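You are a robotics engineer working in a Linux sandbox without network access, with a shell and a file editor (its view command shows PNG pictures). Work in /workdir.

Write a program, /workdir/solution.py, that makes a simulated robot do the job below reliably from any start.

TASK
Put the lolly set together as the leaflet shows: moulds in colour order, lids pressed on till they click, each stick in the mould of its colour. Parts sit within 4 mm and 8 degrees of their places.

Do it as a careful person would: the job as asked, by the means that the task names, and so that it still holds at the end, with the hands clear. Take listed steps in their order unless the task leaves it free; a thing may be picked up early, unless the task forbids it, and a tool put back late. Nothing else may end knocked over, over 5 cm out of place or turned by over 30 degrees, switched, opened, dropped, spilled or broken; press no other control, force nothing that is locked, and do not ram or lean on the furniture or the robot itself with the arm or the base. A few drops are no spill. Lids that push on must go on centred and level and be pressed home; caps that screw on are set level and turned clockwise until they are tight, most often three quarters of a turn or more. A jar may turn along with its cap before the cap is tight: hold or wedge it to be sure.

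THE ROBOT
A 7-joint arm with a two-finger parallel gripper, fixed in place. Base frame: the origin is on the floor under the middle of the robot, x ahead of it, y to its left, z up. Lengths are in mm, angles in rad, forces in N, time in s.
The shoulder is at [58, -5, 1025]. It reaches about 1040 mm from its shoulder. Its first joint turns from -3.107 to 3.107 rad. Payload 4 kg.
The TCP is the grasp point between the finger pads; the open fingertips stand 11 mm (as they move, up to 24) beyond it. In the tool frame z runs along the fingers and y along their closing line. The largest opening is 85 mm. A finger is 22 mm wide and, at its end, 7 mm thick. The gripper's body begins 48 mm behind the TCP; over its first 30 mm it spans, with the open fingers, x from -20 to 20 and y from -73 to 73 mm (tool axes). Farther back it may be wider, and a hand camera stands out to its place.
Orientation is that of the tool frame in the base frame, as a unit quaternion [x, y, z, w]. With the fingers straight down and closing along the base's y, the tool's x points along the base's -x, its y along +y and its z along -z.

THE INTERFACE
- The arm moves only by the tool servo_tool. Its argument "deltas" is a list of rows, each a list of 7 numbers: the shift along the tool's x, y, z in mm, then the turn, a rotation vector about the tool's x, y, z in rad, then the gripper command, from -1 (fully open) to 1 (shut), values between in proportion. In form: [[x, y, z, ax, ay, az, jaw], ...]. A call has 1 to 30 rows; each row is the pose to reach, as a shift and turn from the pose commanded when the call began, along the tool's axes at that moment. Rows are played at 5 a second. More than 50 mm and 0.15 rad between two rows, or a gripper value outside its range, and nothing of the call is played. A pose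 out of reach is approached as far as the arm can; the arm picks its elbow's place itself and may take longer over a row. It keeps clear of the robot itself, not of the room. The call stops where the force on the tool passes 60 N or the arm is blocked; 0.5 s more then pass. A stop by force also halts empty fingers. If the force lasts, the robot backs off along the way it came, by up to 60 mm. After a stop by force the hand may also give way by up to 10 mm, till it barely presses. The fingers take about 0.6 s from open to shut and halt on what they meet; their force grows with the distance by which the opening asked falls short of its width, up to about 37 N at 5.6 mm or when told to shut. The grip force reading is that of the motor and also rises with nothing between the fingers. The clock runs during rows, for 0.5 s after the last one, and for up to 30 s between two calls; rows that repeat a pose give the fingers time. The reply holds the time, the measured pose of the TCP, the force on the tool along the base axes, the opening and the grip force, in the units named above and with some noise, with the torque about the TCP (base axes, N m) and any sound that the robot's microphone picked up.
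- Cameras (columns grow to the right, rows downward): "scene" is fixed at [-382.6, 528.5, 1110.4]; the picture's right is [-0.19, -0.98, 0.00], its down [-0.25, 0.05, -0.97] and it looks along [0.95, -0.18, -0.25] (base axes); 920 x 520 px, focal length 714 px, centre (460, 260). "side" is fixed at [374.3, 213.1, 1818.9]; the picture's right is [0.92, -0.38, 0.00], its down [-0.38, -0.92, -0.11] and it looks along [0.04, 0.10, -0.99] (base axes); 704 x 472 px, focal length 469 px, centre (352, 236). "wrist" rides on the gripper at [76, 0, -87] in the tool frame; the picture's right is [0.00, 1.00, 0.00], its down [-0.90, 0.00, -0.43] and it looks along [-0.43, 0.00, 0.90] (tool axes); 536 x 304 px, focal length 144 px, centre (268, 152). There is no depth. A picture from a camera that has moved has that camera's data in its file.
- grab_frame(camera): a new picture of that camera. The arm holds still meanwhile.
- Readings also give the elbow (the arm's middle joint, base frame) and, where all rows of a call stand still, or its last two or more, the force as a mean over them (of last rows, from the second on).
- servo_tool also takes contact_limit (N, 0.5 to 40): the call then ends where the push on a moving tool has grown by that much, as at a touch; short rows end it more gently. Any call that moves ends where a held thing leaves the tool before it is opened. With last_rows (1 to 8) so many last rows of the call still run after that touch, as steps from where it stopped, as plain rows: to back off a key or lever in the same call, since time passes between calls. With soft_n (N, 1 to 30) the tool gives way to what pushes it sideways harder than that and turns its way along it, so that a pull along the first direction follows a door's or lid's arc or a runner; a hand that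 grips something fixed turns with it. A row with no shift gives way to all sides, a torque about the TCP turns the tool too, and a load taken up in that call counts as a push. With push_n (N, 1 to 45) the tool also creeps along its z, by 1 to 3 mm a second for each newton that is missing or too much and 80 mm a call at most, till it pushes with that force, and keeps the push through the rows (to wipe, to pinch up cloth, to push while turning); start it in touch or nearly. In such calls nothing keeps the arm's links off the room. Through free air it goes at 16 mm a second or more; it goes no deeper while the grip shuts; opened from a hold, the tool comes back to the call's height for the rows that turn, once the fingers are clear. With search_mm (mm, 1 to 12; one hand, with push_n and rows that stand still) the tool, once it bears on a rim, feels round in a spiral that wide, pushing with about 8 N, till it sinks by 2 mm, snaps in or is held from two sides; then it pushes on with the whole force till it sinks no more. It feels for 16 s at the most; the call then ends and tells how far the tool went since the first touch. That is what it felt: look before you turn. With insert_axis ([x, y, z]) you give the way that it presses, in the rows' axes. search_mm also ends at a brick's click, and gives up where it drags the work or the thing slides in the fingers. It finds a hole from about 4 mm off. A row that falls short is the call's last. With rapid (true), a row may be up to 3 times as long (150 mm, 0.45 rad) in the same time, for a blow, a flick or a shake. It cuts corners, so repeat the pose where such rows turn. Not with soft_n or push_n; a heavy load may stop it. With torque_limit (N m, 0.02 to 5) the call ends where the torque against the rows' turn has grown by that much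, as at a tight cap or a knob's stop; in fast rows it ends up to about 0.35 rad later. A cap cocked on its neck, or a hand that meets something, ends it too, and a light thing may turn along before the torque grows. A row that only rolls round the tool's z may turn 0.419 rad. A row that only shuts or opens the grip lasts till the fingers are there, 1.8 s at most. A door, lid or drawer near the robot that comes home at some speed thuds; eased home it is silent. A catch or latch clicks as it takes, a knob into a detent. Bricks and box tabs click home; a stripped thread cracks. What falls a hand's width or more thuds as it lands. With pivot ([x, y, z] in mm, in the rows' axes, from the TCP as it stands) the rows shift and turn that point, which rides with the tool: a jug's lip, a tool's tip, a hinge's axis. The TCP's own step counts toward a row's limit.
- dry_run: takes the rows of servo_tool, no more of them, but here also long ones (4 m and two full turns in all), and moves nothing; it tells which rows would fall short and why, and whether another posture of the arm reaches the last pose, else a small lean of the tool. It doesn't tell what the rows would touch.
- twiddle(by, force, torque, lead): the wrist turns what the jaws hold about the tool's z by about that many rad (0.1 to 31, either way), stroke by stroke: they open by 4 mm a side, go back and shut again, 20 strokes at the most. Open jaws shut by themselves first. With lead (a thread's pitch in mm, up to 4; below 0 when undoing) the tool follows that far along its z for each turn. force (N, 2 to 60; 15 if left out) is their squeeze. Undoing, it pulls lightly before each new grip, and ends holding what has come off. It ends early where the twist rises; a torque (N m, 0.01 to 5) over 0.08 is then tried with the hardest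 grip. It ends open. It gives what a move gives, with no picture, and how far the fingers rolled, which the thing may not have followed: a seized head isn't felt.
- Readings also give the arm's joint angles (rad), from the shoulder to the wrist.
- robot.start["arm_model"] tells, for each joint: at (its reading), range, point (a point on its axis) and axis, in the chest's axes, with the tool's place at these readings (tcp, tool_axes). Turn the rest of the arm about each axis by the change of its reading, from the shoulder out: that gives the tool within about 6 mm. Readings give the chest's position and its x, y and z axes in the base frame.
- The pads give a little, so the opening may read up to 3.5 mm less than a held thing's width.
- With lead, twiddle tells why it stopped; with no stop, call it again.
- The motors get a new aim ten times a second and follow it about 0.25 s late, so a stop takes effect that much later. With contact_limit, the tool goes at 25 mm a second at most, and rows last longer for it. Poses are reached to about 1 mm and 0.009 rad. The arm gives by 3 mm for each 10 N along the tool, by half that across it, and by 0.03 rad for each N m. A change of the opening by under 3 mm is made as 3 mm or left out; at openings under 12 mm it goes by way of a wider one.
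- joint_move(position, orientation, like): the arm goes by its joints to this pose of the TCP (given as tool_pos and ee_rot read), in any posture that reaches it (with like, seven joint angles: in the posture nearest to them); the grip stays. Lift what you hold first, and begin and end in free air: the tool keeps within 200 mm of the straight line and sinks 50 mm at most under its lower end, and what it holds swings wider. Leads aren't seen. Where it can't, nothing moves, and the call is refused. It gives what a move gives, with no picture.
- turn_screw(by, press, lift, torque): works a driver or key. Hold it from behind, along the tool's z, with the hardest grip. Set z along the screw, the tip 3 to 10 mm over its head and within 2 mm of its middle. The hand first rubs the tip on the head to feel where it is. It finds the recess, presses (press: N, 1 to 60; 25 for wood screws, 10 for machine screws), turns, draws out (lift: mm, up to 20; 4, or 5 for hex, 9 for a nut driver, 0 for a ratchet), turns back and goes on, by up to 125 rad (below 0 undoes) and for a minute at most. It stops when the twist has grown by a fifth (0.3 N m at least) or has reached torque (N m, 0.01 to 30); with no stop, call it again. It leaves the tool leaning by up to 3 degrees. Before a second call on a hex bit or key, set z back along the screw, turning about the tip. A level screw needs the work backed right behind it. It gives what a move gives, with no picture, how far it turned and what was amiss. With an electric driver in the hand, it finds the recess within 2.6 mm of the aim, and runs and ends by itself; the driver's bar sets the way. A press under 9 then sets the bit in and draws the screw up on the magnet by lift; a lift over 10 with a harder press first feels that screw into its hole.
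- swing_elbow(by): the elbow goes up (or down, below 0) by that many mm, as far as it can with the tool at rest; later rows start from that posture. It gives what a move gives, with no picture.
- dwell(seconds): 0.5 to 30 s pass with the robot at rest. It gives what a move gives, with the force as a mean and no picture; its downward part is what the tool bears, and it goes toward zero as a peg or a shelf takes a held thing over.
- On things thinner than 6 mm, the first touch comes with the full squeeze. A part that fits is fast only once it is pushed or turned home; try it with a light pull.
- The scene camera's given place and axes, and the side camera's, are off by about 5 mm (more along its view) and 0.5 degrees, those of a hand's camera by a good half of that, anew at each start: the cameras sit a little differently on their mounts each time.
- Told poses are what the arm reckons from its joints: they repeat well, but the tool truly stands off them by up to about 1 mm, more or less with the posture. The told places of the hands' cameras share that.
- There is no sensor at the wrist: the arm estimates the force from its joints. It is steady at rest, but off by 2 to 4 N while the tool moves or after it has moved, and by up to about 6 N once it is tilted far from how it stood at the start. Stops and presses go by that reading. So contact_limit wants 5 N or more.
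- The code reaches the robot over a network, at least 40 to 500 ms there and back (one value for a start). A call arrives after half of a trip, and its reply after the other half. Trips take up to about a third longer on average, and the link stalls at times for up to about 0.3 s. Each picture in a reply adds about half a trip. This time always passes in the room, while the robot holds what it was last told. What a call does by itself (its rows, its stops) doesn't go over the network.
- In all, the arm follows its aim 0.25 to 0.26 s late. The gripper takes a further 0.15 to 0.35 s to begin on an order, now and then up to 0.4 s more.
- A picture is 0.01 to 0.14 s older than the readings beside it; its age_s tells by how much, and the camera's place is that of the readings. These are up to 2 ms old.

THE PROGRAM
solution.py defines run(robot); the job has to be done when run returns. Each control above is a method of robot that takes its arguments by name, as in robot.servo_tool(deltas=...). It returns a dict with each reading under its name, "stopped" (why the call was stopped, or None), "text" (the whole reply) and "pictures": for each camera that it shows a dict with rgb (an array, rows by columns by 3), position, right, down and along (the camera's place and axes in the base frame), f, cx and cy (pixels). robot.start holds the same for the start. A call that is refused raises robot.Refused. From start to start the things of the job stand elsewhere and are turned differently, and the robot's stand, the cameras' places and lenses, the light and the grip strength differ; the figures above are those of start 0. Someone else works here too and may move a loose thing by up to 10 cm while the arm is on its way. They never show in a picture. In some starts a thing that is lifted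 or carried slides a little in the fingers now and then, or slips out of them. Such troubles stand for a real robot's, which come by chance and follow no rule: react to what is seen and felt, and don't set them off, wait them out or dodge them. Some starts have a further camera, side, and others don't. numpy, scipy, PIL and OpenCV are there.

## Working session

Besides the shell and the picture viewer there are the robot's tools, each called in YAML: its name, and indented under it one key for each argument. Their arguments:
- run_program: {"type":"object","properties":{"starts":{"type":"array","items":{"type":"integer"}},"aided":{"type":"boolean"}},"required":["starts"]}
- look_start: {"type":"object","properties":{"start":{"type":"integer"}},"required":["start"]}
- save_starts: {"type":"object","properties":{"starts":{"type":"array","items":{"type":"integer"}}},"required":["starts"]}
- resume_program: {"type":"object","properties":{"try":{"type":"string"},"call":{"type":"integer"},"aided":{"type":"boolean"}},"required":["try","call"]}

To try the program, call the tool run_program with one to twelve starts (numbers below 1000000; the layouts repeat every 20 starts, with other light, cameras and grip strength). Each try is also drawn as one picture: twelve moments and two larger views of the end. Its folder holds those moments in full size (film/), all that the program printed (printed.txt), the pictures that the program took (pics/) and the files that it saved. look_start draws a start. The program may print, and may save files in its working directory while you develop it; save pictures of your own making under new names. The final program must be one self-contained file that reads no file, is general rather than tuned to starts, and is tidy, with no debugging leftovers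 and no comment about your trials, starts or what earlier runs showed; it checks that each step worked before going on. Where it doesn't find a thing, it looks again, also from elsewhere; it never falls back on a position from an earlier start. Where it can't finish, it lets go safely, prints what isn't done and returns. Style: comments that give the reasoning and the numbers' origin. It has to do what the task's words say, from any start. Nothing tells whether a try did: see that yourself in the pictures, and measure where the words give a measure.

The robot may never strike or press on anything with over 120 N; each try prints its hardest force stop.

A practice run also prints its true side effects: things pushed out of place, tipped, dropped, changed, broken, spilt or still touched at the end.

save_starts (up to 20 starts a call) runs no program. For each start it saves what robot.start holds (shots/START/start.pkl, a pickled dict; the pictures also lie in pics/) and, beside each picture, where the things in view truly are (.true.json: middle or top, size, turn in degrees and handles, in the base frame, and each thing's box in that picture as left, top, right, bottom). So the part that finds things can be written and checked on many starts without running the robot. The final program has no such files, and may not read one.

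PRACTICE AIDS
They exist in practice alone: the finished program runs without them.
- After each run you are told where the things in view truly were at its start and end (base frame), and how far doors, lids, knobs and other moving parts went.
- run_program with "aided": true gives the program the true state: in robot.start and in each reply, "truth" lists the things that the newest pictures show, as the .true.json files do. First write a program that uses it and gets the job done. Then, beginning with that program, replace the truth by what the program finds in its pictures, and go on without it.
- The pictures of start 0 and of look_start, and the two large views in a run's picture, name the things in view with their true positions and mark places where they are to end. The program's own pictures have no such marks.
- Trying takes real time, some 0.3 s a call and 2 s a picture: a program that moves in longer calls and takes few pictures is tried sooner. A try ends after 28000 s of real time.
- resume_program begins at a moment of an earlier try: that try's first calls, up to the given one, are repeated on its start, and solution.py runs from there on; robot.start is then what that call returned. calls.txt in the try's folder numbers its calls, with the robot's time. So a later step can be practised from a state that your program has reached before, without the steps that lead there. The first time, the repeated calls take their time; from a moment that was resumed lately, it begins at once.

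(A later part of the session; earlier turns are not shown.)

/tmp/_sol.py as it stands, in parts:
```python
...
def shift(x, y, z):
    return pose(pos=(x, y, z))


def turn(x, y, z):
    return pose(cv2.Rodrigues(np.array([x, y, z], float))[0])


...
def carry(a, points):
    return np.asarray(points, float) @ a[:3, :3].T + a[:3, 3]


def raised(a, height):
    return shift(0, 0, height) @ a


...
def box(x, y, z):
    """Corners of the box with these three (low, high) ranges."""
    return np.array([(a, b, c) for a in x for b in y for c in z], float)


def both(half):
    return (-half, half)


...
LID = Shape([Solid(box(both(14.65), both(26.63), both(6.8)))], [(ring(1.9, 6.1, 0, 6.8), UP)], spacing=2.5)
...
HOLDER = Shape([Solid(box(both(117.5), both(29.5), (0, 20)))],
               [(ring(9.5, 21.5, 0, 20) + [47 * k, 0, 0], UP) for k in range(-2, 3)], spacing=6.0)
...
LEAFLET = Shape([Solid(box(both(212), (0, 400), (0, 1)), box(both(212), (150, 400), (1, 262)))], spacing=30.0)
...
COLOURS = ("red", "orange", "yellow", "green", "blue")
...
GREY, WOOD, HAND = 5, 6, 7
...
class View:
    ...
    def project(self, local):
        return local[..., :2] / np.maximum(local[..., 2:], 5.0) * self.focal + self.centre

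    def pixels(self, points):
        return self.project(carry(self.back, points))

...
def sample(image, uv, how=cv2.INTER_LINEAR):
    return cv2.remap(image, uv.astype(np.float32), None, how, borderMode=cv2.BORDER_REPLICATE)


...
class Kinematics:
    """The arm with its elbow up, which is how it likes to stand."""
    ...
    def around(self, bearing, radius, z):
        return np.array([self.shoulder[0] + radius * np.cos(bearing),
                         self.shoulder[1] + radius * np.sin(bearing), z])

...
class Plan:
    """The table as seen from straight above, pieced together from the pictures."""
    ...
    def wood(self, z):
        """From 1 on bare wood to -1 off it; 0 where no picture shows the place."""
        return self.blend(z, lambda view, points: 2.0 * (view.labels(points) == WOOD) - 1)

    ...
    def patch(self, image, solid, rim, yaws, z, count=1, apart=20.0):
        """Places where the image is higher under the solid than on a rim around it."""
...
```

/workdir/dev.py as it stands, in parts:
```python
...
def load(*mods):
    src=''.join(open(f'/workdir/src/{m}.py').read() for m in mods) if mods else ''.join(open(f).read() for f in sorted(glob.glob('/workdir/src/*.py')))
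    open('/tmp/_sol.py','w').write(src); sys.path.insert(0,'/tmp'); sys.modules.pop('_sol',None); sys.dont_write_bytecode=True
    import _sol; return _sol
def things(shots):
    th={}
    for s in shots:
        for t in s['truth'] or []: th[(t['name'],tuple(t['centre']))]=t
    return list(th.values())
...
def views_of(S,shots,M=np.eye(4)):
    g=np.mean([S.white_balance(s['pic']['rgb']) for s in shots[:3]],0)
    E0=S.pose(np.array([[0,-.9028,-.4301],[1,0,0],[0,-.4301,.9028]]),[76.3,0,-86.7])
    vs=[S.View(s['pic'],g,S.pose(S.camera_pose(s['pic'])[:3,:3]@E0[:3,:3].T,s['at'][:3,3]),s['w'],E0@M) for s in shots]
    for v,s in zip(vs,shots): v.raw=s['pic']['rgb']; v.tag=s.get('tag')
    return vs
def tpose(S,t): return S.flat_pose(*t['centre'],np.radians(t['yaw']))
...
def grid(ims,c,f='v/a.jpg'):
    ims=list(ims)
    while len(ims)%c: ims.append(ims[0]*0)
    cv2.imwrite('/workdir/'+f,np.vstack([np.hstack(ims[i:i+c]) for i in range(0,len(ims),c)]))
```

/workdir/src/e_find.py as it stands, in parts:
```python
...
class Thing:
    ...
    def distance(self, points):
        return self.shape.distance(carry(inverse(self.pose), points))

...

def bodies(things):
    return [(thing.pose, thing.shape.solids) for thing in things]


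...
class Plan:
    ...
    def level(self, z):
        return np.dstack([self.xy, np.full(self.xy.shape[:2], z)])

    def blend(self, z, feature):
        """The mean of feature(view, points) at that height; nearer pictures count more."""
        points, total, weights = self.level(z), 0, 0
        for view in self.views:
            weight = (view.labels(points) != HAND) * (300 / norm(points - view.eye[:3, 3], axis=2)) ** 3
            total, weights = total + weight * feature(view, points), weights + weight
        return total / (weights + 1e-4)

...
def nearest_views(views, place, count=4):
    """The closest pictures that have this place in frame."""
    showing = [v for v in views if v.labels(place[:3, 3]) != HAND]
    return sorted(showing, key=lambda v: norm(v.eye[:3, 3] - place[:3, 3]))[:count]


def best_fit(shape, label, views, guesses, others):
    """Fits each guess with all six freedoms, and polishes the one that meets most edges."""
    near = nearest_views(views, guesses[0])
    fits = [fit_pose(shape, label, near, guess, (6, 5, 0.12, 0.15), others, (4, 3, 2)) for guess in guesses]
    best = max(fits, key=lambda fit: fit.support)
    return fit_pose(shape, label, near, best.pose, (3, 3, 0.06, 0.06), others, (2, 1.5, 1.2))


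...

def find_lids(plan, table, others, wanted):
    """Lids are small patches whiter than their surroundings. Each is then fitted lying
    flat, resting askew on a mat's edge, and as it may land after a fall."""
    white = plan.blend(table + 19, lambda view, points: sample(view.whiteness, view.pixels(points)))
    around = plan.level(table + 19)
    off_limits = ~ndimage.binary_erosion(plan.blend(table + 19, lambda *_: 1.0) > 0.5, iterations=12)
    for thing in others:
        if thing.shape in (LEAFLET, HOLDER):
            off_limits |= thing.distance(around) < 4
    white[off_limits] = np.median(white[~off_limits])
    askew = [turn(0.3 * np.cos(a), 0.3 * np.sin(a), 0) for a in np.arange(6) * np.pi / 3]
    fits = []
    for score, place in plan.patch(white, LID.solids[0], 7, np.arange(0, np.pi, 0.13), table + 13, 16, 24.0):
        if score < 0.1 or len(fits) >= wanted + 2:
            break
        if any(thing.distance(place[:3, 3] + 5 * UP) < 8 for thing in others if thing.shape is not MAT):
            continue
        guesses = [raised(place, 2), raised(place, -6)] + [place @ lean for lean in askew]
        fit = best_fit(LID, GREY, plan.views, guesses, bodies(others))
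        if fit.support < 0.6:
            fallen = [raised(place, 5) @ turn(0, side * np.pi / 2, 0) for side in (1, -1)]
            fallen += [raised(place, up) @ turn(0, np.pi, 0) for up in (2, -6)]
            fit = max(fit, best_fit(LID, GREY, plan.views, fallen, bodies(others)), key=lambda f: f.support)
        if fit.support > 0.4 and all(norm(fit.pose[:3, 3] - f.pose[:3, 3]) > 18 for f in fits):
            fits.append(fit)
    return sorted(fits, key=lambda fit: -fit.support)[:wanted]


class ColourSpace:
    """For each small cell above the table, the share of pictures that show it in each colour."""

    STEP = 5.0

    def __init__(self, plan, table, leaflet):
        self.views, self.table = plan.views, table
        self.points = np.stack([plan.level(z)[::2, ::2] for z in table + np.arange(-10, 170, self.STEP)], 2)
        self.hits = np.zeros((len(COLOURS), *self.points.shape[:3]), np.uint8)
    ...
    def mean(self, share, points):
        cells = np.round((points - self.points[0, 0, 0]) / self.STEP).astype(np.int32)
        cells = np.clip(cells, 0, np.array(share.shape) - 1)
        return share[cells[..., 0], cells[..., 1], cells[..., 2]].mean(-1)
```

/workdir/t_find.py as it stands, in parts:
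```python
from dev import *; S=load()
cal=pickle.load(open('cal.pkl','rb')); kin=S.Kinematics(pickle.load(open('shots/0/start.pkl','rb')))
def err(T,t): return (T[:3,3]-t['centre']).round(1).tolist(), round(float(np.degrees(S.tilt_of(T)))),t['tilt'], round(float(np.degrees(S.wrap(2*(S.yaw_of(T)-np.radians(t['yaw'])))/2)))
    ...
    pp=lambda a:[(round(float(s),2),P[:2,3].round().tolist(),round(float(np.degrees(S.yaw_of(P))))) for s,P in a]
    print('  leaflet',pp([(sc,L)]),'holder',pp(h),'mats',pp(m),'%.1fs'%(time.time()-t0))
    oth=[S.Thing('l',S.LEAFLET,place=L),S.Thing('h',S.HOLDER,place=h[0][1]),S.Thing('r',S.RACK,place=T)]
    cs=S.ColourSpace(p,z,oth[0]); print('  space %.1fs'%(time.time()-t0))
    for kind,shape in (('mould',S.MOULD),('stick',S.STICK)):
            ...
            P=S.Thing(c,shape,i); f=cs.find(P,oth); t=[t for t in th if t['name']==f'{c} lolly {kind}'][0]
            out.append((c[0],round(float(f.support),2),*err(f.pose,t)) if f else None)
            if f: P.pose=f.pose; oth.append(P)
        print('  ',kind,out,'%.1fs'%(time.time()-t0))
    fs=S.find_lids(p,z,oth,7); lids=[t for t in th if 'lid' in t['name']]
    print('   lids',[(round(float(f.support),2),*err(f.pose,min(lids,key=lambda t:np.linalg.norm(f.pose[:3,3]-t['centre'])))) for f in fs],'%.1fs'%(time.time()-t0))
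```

View /workdir/v/b.png

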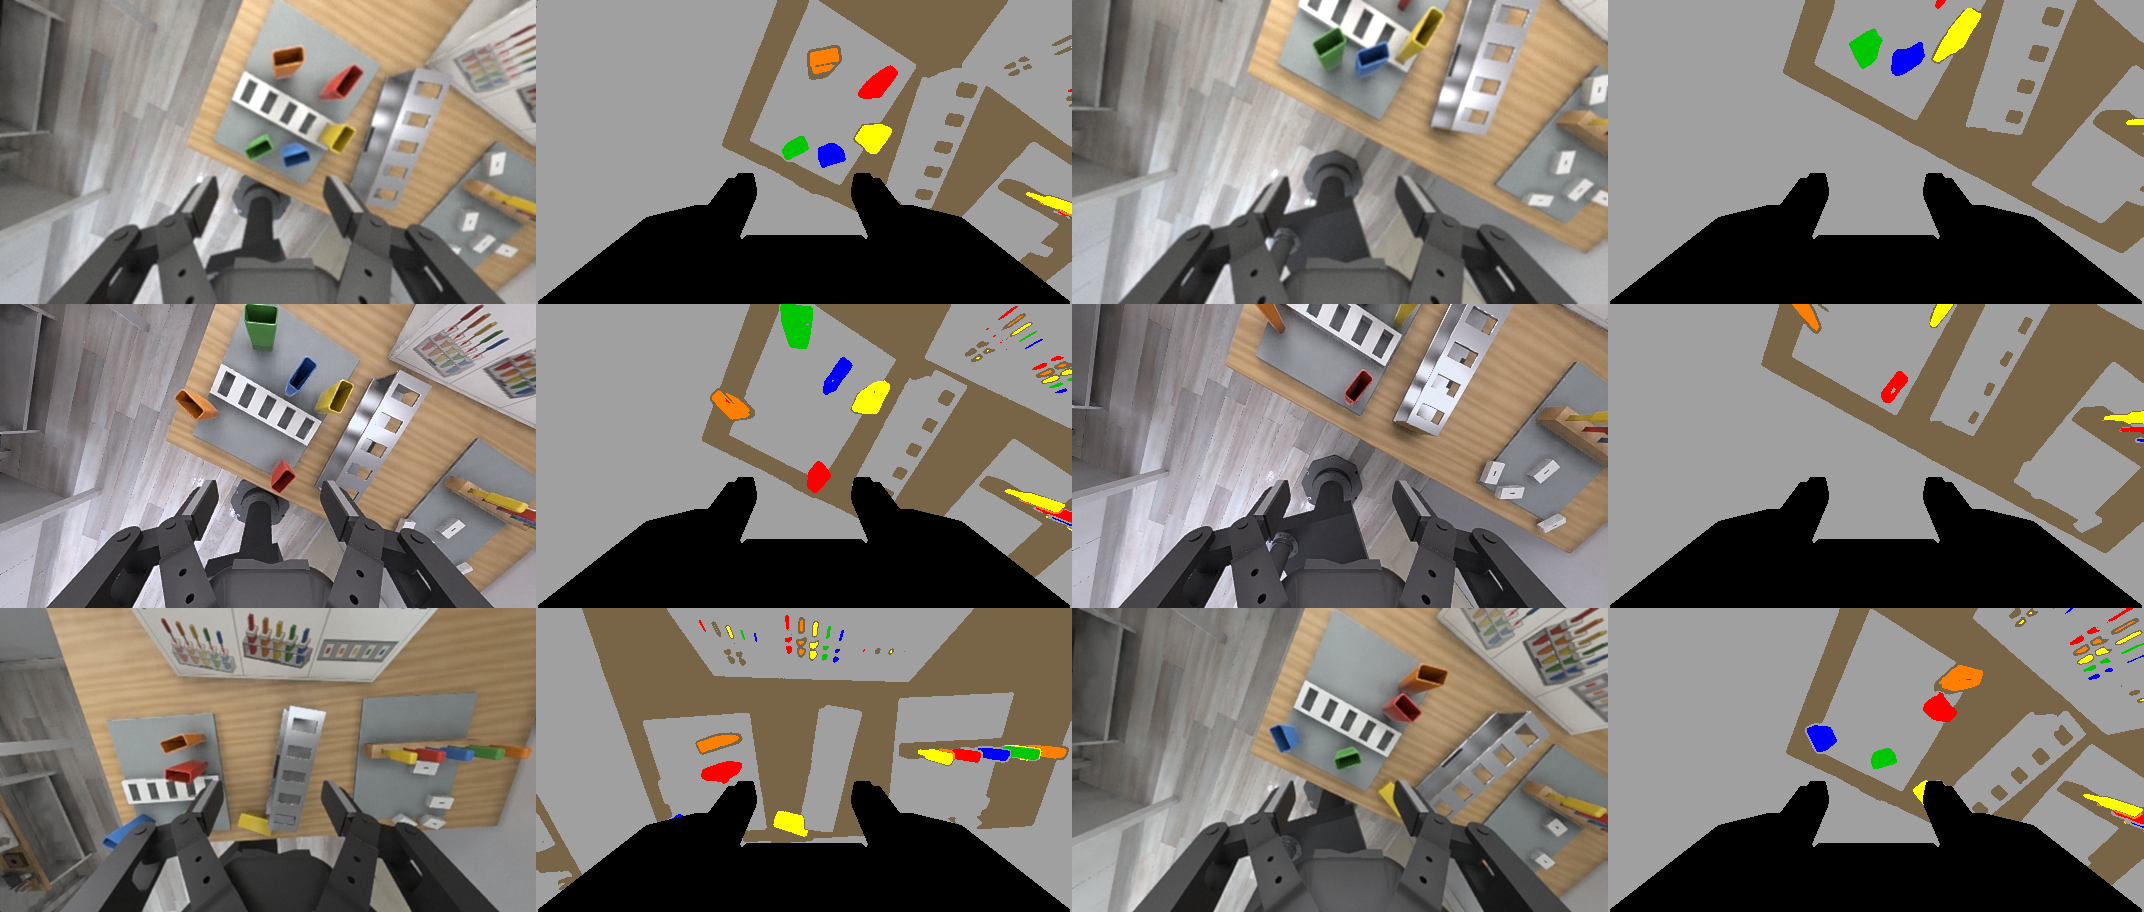

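```bash
cd /workdir && python3 - <<'EOF'
s=open('src/e_find.py').read()
i=s.index('class ColourSpace')
s=s[:i]+'''class Silhouette:
    """The blots of one colour that lie on some points, to judge poses by."""

    def __init__(self, views, label, points, radius):
        self.windows = []
        middle = points.mean(0)
        for view in views:
            uv = np.round(view.pixels(points)[view.labels(points) == label]).astype(int)
            if not len(uv):
                continue
            frame = view.pixels(middle + box(*[both(radius)] * 3))
            low, high = (np.clip(corner, 0, view.size).astype(int) for corner in (frame.min(0), frame.max(0) + 1))
            window = np.s_[low[1]:high[1], low[0]:high[0]]
            labels = view.framed[1:-1, 1:-1]
            blots = ndimage.label(labels == label)[0]
            blot = np.isin(blots[window], blots[uv[:, 1], uv[:, 0]])
            # The hand or a part of another colour may stand in front, so those pixels don't count.
            counted = blot | (labels[window] == GREY) | (labels[window] == WOOD)
            if blot.any():
                self.windows.append((view, low, blot, blot.sum(), counted))

    def overlap(self, shape, place):
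        """Intersection over union, as a mean over the pictures."""
        total = 0.0
        for view, corner, blot, area, counted in self.windows:
            drawn, local = np.zeros(blot.shape, np.uint8), view.back @ place
            for solid in shape.solids:
                outline = (view.project(carry(local, solid.corners)) - corner) * 8
                cv2.fillConvexPoly(drawn, cv2.convexHull(outline.astype(np.int32)), 1, shift=3)
            common = np.count_nonzero(drawn & blot)
            total += common / (np.count_nonzero(drawn & counted) + area - common)
        return total / max(len(self.windows), 2)


class ColourSpace:
    """For each small cell above the table, how many pictures show it in each colour."""

    def __init__(self, plan, table, allowed):
        self.views, self.table = plan.views, table
        self.points = np.stack([plan.level(z)[::2, ::2] for z in table + np.arange(3, 170, 5)], 2)
        self.hits = np.zeros((len(COLOURS), *self.points.shape[:3]), np.uint8)
        self.misses = np.zeros(self.points.shape[:3], np.uint8)
        for view in plan.views:
            labels = view.labels(self.points)
            self.misses += (labels == GREY) | (labels == WOOD)
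            self.hits += labels == np.arange(len(COLOURS))[:, None, None, None]
        self.allowed = allowed(self.points)

    def find(self, part, others):
        """The fit of the mould or stick, or None."""
        hits = self.hits[part.label]
        clusters = ndimage.label((hits >= 2) & (hits > 2 * self.misses) & self.allowed)[0]
        guesses = []
        for index in np.argsort(-np.bincount(clusters.ravel(), hits.ravel())[1:])[:4]:
            cloud = self.points[clusters == index + 1]
            for other in others:
                if other.label == part.label:
                    cloud = cloud[other.distance(cloud) > 12]
            if len(cloud) >= 12:
                guesses += self.guesses(part, cloud)
        top = max((score for score, _ in guesses), default=0)
        if top < 0.45:
            return None
        fit = best_fit(part.shape, part.label, self.views,
                       [place for score, place in guesses if score > top - 0.06], bodies(others))
        fit.overlap = top
        return fit

    def guesses(self, part, cloud):
        """Tries the part standing, upside down, lying and aslant, in twelve turns each.
        Each round shifts the guesses in finer steps and drops the worse two thirds."""
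        shape, middle = part.shape, cloud.mean(0)
        blots = Silhouette(nearest_views(self.views, shift(*middle), 5), part.label, cloud, 70)
        longest = np.linalg.svd(cloud - middle, full_matrices=False)[2][0]
        heading, slant = np.arctan2(longest[1], longest[0]), np.arccos(longest[2])

        def scored(place):
            # Things don't sink into the table, and seldom rest on more than a mat.
            gap = carry(place, shape.corners)[:, 2].min() - self.table
            return blots.overlap(shape, place) - 0.06 * (gap > 16) - 0.03 * max(-gap - 4, 0), place

        pool = []
        for tilt in (0, np.pi, np.pi / 2, -np.pi / 2, slant, slant + np.pi):
            for roll in np.arange(12) * np.pi / 12:
                place = shift(*middle) @ turn(0, 0, heading) @ turn(0, tilt, 0) @ turn(0, 0, roll)
                place = place @ shift(*-shape.solids[0].middle)
                rest = raised(place, self.table + 6 - carry(place, shape.corners)[:, 2].min())
                pool.append(max(scored(place), scored(rest), key=first))
        for step, keep in ((8, 36), (4, 12), (2, 4)):
            pool = sorted(pool, key=first, reverse=True)[:keep]
            for move in np.vstack([np.eye(3), -np.eye(3)] * 2) * step:
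                pool = [max(guess, scored(shift(*move) @ guess[1]), key=first) for guess in pool]
        return pool
'''
s=s.replace('''def bodies(things):''','''def first(pair):
    return pair[0]


def bodies(things):''')
s=s.replace("def find_lids(plan, table, others, wanted):","def find_lids(plan, table, allowed, others, wanted):")
s=s.replace('''    off_limits = ~ndimage.binary_erosion(plan.blend(table + 19, lambda *_: 1.0) > 0.5, iterations=12)
    for thing in others:
        if thing.shape in (LEAFLET, HOLDER):
''','''    off_limits = ~allowed(around) | (white < 1)
    for thing in others:
        if thing.shape is HOLDER:
''')
open('src/e_find.py','w').write(s)
s=open('t_find.py').read()
s=s.replace("    cs=S.ColourSpace(p,z,oth[0])","""    blobs=S.ndimage.label(wood>0.5)[0]; top=p.xy[blobs==np.bincount(blobs.ravel())[1:].argmax()+1]; eq=S.ConvexHull(cv2.approxPolyDP(cv2.convexHull(top.astype(np.float32)),6,True)[:,0]).equations
    allowed=lambda P:((P[...,:2]@eq[:,:2].T+eq[:,2]).max(-1)<25)&(oth[0].distance(P)>8)
    cs=S.ColourSpace(p,z,allowed)""").replace("S.find_lids(p,z,oth,7)","S.find_lids(p,z,allowed,oth,7)").replace("(c[0],round(float(f.support),2),","(c[0],round(float(f.overlap),2),round(float(f.support),2),")
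s=s.replace("    print('  leaflet'","    0 and print('  leaflet'").replace("print('  space","0 and print('  space")
open('t_find.py','w').write(s)
EOF
(OMP_NUM_THREADS=1 python3 t_find.py 0 4 > /tmp/a.txt 2>&1 &) ; sleep 1; OMP_NUM_THREADS=1 python3 t_find.py 4 8; sleep 8; cat /tmp/a.txt
```

```text
runs/006_start19/shots.pkl table 746.0 rack [0.39, 0.29, 0.27] ([-2.5, 3.3, 6.0], 0, 0, 1) 2.0s
   mould [('r', 0.83, 0.72, [-1.3, 0.4, -3.1], 0, 0, 0), ('o', 0.79, 0.6, [-1.6, -0.3, -3.0], 0, 0, 1), ('y', 0.9, 0.65, [-0.7, 1.0, -2.4], 87, 88, 11), ('g', 0.86, 0.7, [-1.6, -0.3, -3.8], 1, 0, 0), ('b', 0.86, 0.71, [-0.9, -0.4, -2.4], 0, 0, 0)] 12.5s
   stick [('r', 0.8, 0.53, [-0.9, 0.0, -3.9], 1, 1, -2), ('o', 0.64, 0.26, [0.5, -2.4, -1.9], 8, 1, -44), ('y', 0.76, 0.56, [-1.2, 0.6, -2.9], 1, 1, -1), ('g', 0.71, 0.49, [-0.3, 0.8, -3.1], 1, 1, -3), ('b', 0.68, 0.6, [-2.0, -0.1, -3.0], 1, 1, 0)] 16.9s
   lids [(0.5, [-147.0, 765.3, -10.6], 20, 16, -8)] 19.1s
runs/006_start3/shots.pkl table 742.0 rack [0.51, 0.38, 0.37] ([1.0, 0.8, 2.0], 0, 0, 1) 1.8s
   mould [('r', 0.85, 0.74, [0.1, 0.1, 0.5], 0, 0, 0), ('o', 0.8, 0.56, [-0.1, 0.3, -0.0], 0, 0, 1), ('y', 0.88, 0.75, [0.2, -0.2, 0.5], 0, 0, 0), ('g', 0.83, 0.68, [-0.0, -0.3, 1.1], 0, 0, 0), ('b', 0.85, 0.75, [-1.0, 0.1, 0.7], 1, 0, -1)] 12.3s
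   stick [('r', 0.78, 0.58, [0.4, -0.8, 1.8], 1, 1, 0), ('o', 0.71, 0.35, [3.2, 0.7, 0.9], 4, 1, 0), ('y', 0.79, 0.66, [0.6, -1.1, 1.4], 2, 1, 1), ('g', 0.68, 0.47, [0.6, -1.1, 0.9], 1, 1, 1), ('b', 0.66, 0.47, [-0.6, -0.2, 1.1], 1, 1, 0)] 17.3s
   lids [] 23.0s
runs/006_start4/shots.pkl table 746.0 rack [0.44, 0.31, 0.31] ([-1.0, -1.2, 6.0], 0, 0, 0) 2.0s
   mould [('r', 0.87, 0.75, [-1.3, 0.5, 0.9], 1, 0, 0), ('o', 0.81, 0.38, [-3.3, -7.3, 5.1], 172, 0, 1), ('y', 0.91, 0.73, [-0.7, 0.5, 0.2], 0, 0, 0), ('g', 0.83, 0.68, [-0.9, 0.5, 0.4], 0, 0, 1), ('b', 0.82, 0.66, [-1.1, 0.1, 0.6], 0, 0, 0)] 12.3s
   stick [('r', 0.75, 0.49, [0.4, -0.1, 0.4], 2, 1, 3), ('o', 0.73, 0.42, [0.6, 0.0, -0.5], 2, 1, 2), ('y', 0.77, 0.55, [0.2, 0.3, 0.2], 2, 1, 1), ('g', 0.72, 0.36, [-0.7, 0.4, 0.5], 1, 1, 19), ('b', 0.55, 0.35, [6.4, -5.6, -0.8], 5, 1, 51)] 16.3s
   lids [(0.99, [180.4, 317.5, -2.0], 17, 0, -47)] 20.0s
runs/006_start6/shots.pkl table 750.0 rack [0.48, 0.38, 0.37] ([1.5, 0.8, 10.0], 0, 0, 2) 1.7s
   mould [('r', 0.89, 0.74, [-1.2, 0.6, 1.9], 0, 0, 0), ('o', 0.49, 0.17, [442.3, -465.1, 10.3], 159, 0, -29), ('y', 0.84, 0.54, [-0.8, 1.0, 1.4], 82, 82, -1), ('g', 0.64, 0.18, [694.2, -491.8, 1.8], 40, 0, -58), ('b', 0.6, 0.14, [29.4, -15.9, 40.5], 90, 0, -81)] 11.2s
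   stick [('r', 0.74, 0.38, [0.5, 0.6, 1.9], 2, 1, 7), None, ('y', 0.78, 0.62, [0.0, 1.7, 1.2], 2, 1, 1), ('g', 0.78, 0.49, [0.2, 1.1, 1.7], 0, 1, 0), ('b', 0.72, 0.6, [-1.1, 1.6, 1.8], 1, 1, 5)] 14.1s
   lids [(0.41, [-696.1, 632.8, 5.8], 92, 23, -62)] 16.7s
runs/005_start0/shots.pkl table 750.0 rack [0.47, 0.35, 0.34] ([1.5, -1.7, 10.0], 0, 0, 1) 1.9s
   mould [('r', 0.89, 0.56, [-1.2, 1.4, -2.5], 0, 0, 0), ('o', 0.77, 0.45, [-0.1, 0.9, -2.2], 1, 0, -2), ('y', 0.88, 0.7, [0.1, 0.7, -1.8], 1, 0, 0), ('g', 0.84, 0.51, [-1.2, 0.5, -0.7], 1, 0, 0), ('b', 0.79, 0.14, [-33.2, 25.4, -26.2], 94, 0, -32)] 12.7s
   stick [('r', 0.54, 0.46, [1.3, 0.3, -2.1], 2, 1, 11), ('o', 0.64, 0.41, [1.3, 1.0, -2.2], 2, 1, 3), ('y', 0.75, 0.46, [0.7, 0.7, -1.7], 1, 1, 5), ('g', 0.64, 0.44, [0.4, 1.0, -2.6], 1, 1, 7), ('b', 0.61, 0.46, [0.1, 0.8, -2.0], 2, 1, 5)] 17.2s
   lids [] 20.1s
runs/005_start1/shots.pkl table 742.0 rack [0.48, 0.35, 0.35] ([0.5, -3.2, 2.0], 0, 0, 0) 1.8s
   mould [('r', 0.84, 0.76, [-0.7, -0.8, 1.1], 1, 0, -2), ('o', 0.71, 0.49, [-0.2, -1.1, 1.9], 0, 0, 0), ('y', 0.9, 0.71, [-1.2, -1.7, 0.9], 0, 0, -1), ('g', 0.8, 0.58, [0.9, -1.8, 1.7], 1, 0, 1), ('b', 0.84, 0.65, [0.5, -1.1, 1.9], 1, 0, 0)] 12.8s
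   stick [('r', 0.76, 0.61, [0.2, -1.2, 2.0], 3, 1, -1), ('o', 0.72, 0.25, [-3.6, 2.3, 2.8], 2, 1, -42), ('y', 0.74, 0.56, [-0.7, -0.8, 2.7], 2, 1, -4), ('g', 0.76, 0.44, [17.4, -8.1, -6.2], 26, 1, 2), ('b', 0.72, 0.62, [-1.2, -1.4, 2.7], 2, 1, -1)] 17.7s
   lids [] 20.9s
runs/006_start13/shots.pkl table 750.0 rack [0.36, 0.25, 0.23] ([2.0, -5.2, 10.0], 0, 0, -1) 1.9s
   mould [('r', 0.86, 0.74, [-0.5, 0.3, -0.6], 0, 0, 0), None, ('y', 0.91, 0.71, [-0.5, 0.3, -0.2], 0, 0, 0), ('g', 0.89, 0.68, [0.3, 0.5, 0.0], 0, 0, 1), ('b', 0.87, 0.57, [-0.7, 0.9, -0.7], 1, 0, 1)] 13.1s
   stick [('r', 0.71, 0.62, [0.3, 0.2, 0.7], 1, 1, 2), ('o', 0.68, 0.55, [0.1, 0.5, 0.5], 1, 1, 3), ('y', 0.75, 0.63, [0.2, 0.4, 0.3], 1, 1, 1), ('g', 0.68, 0.5, [0.2, 0.3, 0.3], 1, 1, 3), ('b', 0.57, 0.56, [0.7, -0.5, 0.5], 2, 1, 3)] 16.2s
   lids [(0.49, [-514.6, 687.0, 3.2], 95, 0, -28)] 18.9s
runs/006_start17/shots.pkl table 746.0 rack [0.36, 0.29, 0.26] ([1.5, -0.2, 6.0], 0, 0, 2) 1.8s
   mould [('r', 0.78, 0.64, [-0.8, -0.4, 1.9], 0, 0, 0), ('o', 0.73, 0.53, [-0.2, -0.4, 1.6], 0, 0, 0), ('y', 0.71, 0.14, [375.5, -131.6, 28.9], 89, 88, -76), ('g', 0.86, 0.7, [-0.9, -0.2, 2.4], 0, 0, 0), ('b', 0.85, 0.8, [-1.1, 0.1, 1.1], 1, 0, -1)] 11.9s
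   stick [('r', 0.74, 0.66, [0.2, -0.9, 4.3], 2, 1, 0), ('o', 0.78, 0.4, [6.7, -10.4, 7.8], 22, 1, 34), ('y', 0.72, 0.61, [-0.5, -0.0, 3.3], 2, 1, 0), ('g', 0.73, 0.51, [-0.2, -0.7, 2.0], 0, 1, -2), ('b', 0.63, 0.6, [-0.2, -0.3, 2.1], 1, 1, -1)] 16.2s
   lids [] 18.8s
```

```bash
cd /workdir && cat > t_lid.py <<'EOF'
from dev import *; S=load()
cal=pickle.load(open('cal.pkl','rb')); kin=S.Kinematics(pickle.load(open('shots/0/start.pkl','rb')))
ims=[]
for fn in ('runs/006_start6/shots.pkl','runs/006_start17/shots.pkl'):
    sh=pickle.load(open(fn,'rb')); th=things(sh); mid=kin.around(.72,620,0)
    M,T=cal[fn]; vs=views_of(S,sh,M); z=T[2,3]-33; p=S.Plan(vs,mid); wood=p.wood(z+4)
    white = p.blend(z + 19, lambda view, points: S.sample(view.whiteness, view.pixels(points)))
    ims+=[np.clip((wood+1)*127,0,255).astype(np.uint8),np.clip((white-3.5)*120,0,255).astype(np.uint8)]
    lids=[t for t in th if 'lid' in t['name']]
    print([(round(float(s),2),P[:2,3].tolist()) for s,P in p.patch(white, S.LID.solids[0], 7, np.arange(0, np.pi, 0.13), z + 13, 12, 24.0)]); print([t['centre'] for t in lids])
    for t in lids[:2]:
        f=S.best_fit(S.LID,S.GREY,vs,[tpose(S,t)],[]); print(f.support,f.seen)
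grid([cv2.resize(i,None,fx=1.5,fy=1.5) for i in ims],2)
EOF
python3 t_lid.py
```

```text
[(2.73, [1.0195520673549936, 921.3184966223133]), (2.61, [1048.519552067355, 663.8184966223133]), (2.6, [1048.519552067355, 886.3184966223133]), (2.58, [203.519552067355, -116.18150337768668]), (2.35, [433.519552067355, -116.18150337768668]), (2.32, [1.0195520673549936, 171.31849662231332]), (2.26, [1051.019552067355, -88.68150337768668]), (2.16, [1048.519552067355, 861.3184966223133]), (2.09, [998.519552067355, -116.18150337768668]), (2.07, [828.519552067355, 583.8184966223133]), (2.02, [226.019552067355, -106.18150337768668]), (1.99, [1048.519552067355, 451.3184966223133])]
[[693.0, 285.0, 753.0], [637.0, 109.0, 755.0], [663.0, 44.0, 755.0], [581.0, 63.0, 755.0], [701.0, -45.0, 755.0]]
0.6967718552010433 234.7009034390826
0.8624978876346491 223.44349801509327
[(2.9, [1048.519552067355, 818.8184966223133]), (2.69, [1038.519552067355, -116.18150337768668]), (2.58, [1048.519552067355, 623.8184966223133]), (2.52, [191.019552067355, -116.18150337768668]), (2.49, [1.0195520673549936, 921.3184966223133]), (2.43, [1018.519552067355, 806.3184966223133]), (2.3, [1.0195520673549936, 146.31849662231332]), (2.29, [841.019552067355, 593.8184966223133]), (1.96, [1048.519552067355, 71.31849662231332]), (1.87, [316.019552067355, 926.3184966223133]), (1.8, [996.019552067355, 793.8184966223133]), (1.8, [1048.519552067355, 453.8184966223133])]
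[[456.0, 32.0, 754.0], [634.0, -71.0, 755.0], [540.0, -57.0, 754.0], [661.0, 36.0, 755.0], [589.0, -112.0, 753.0]]
0.8429168198858421 230.68192536084433
0.7734268515502307 175.58769038280985
```

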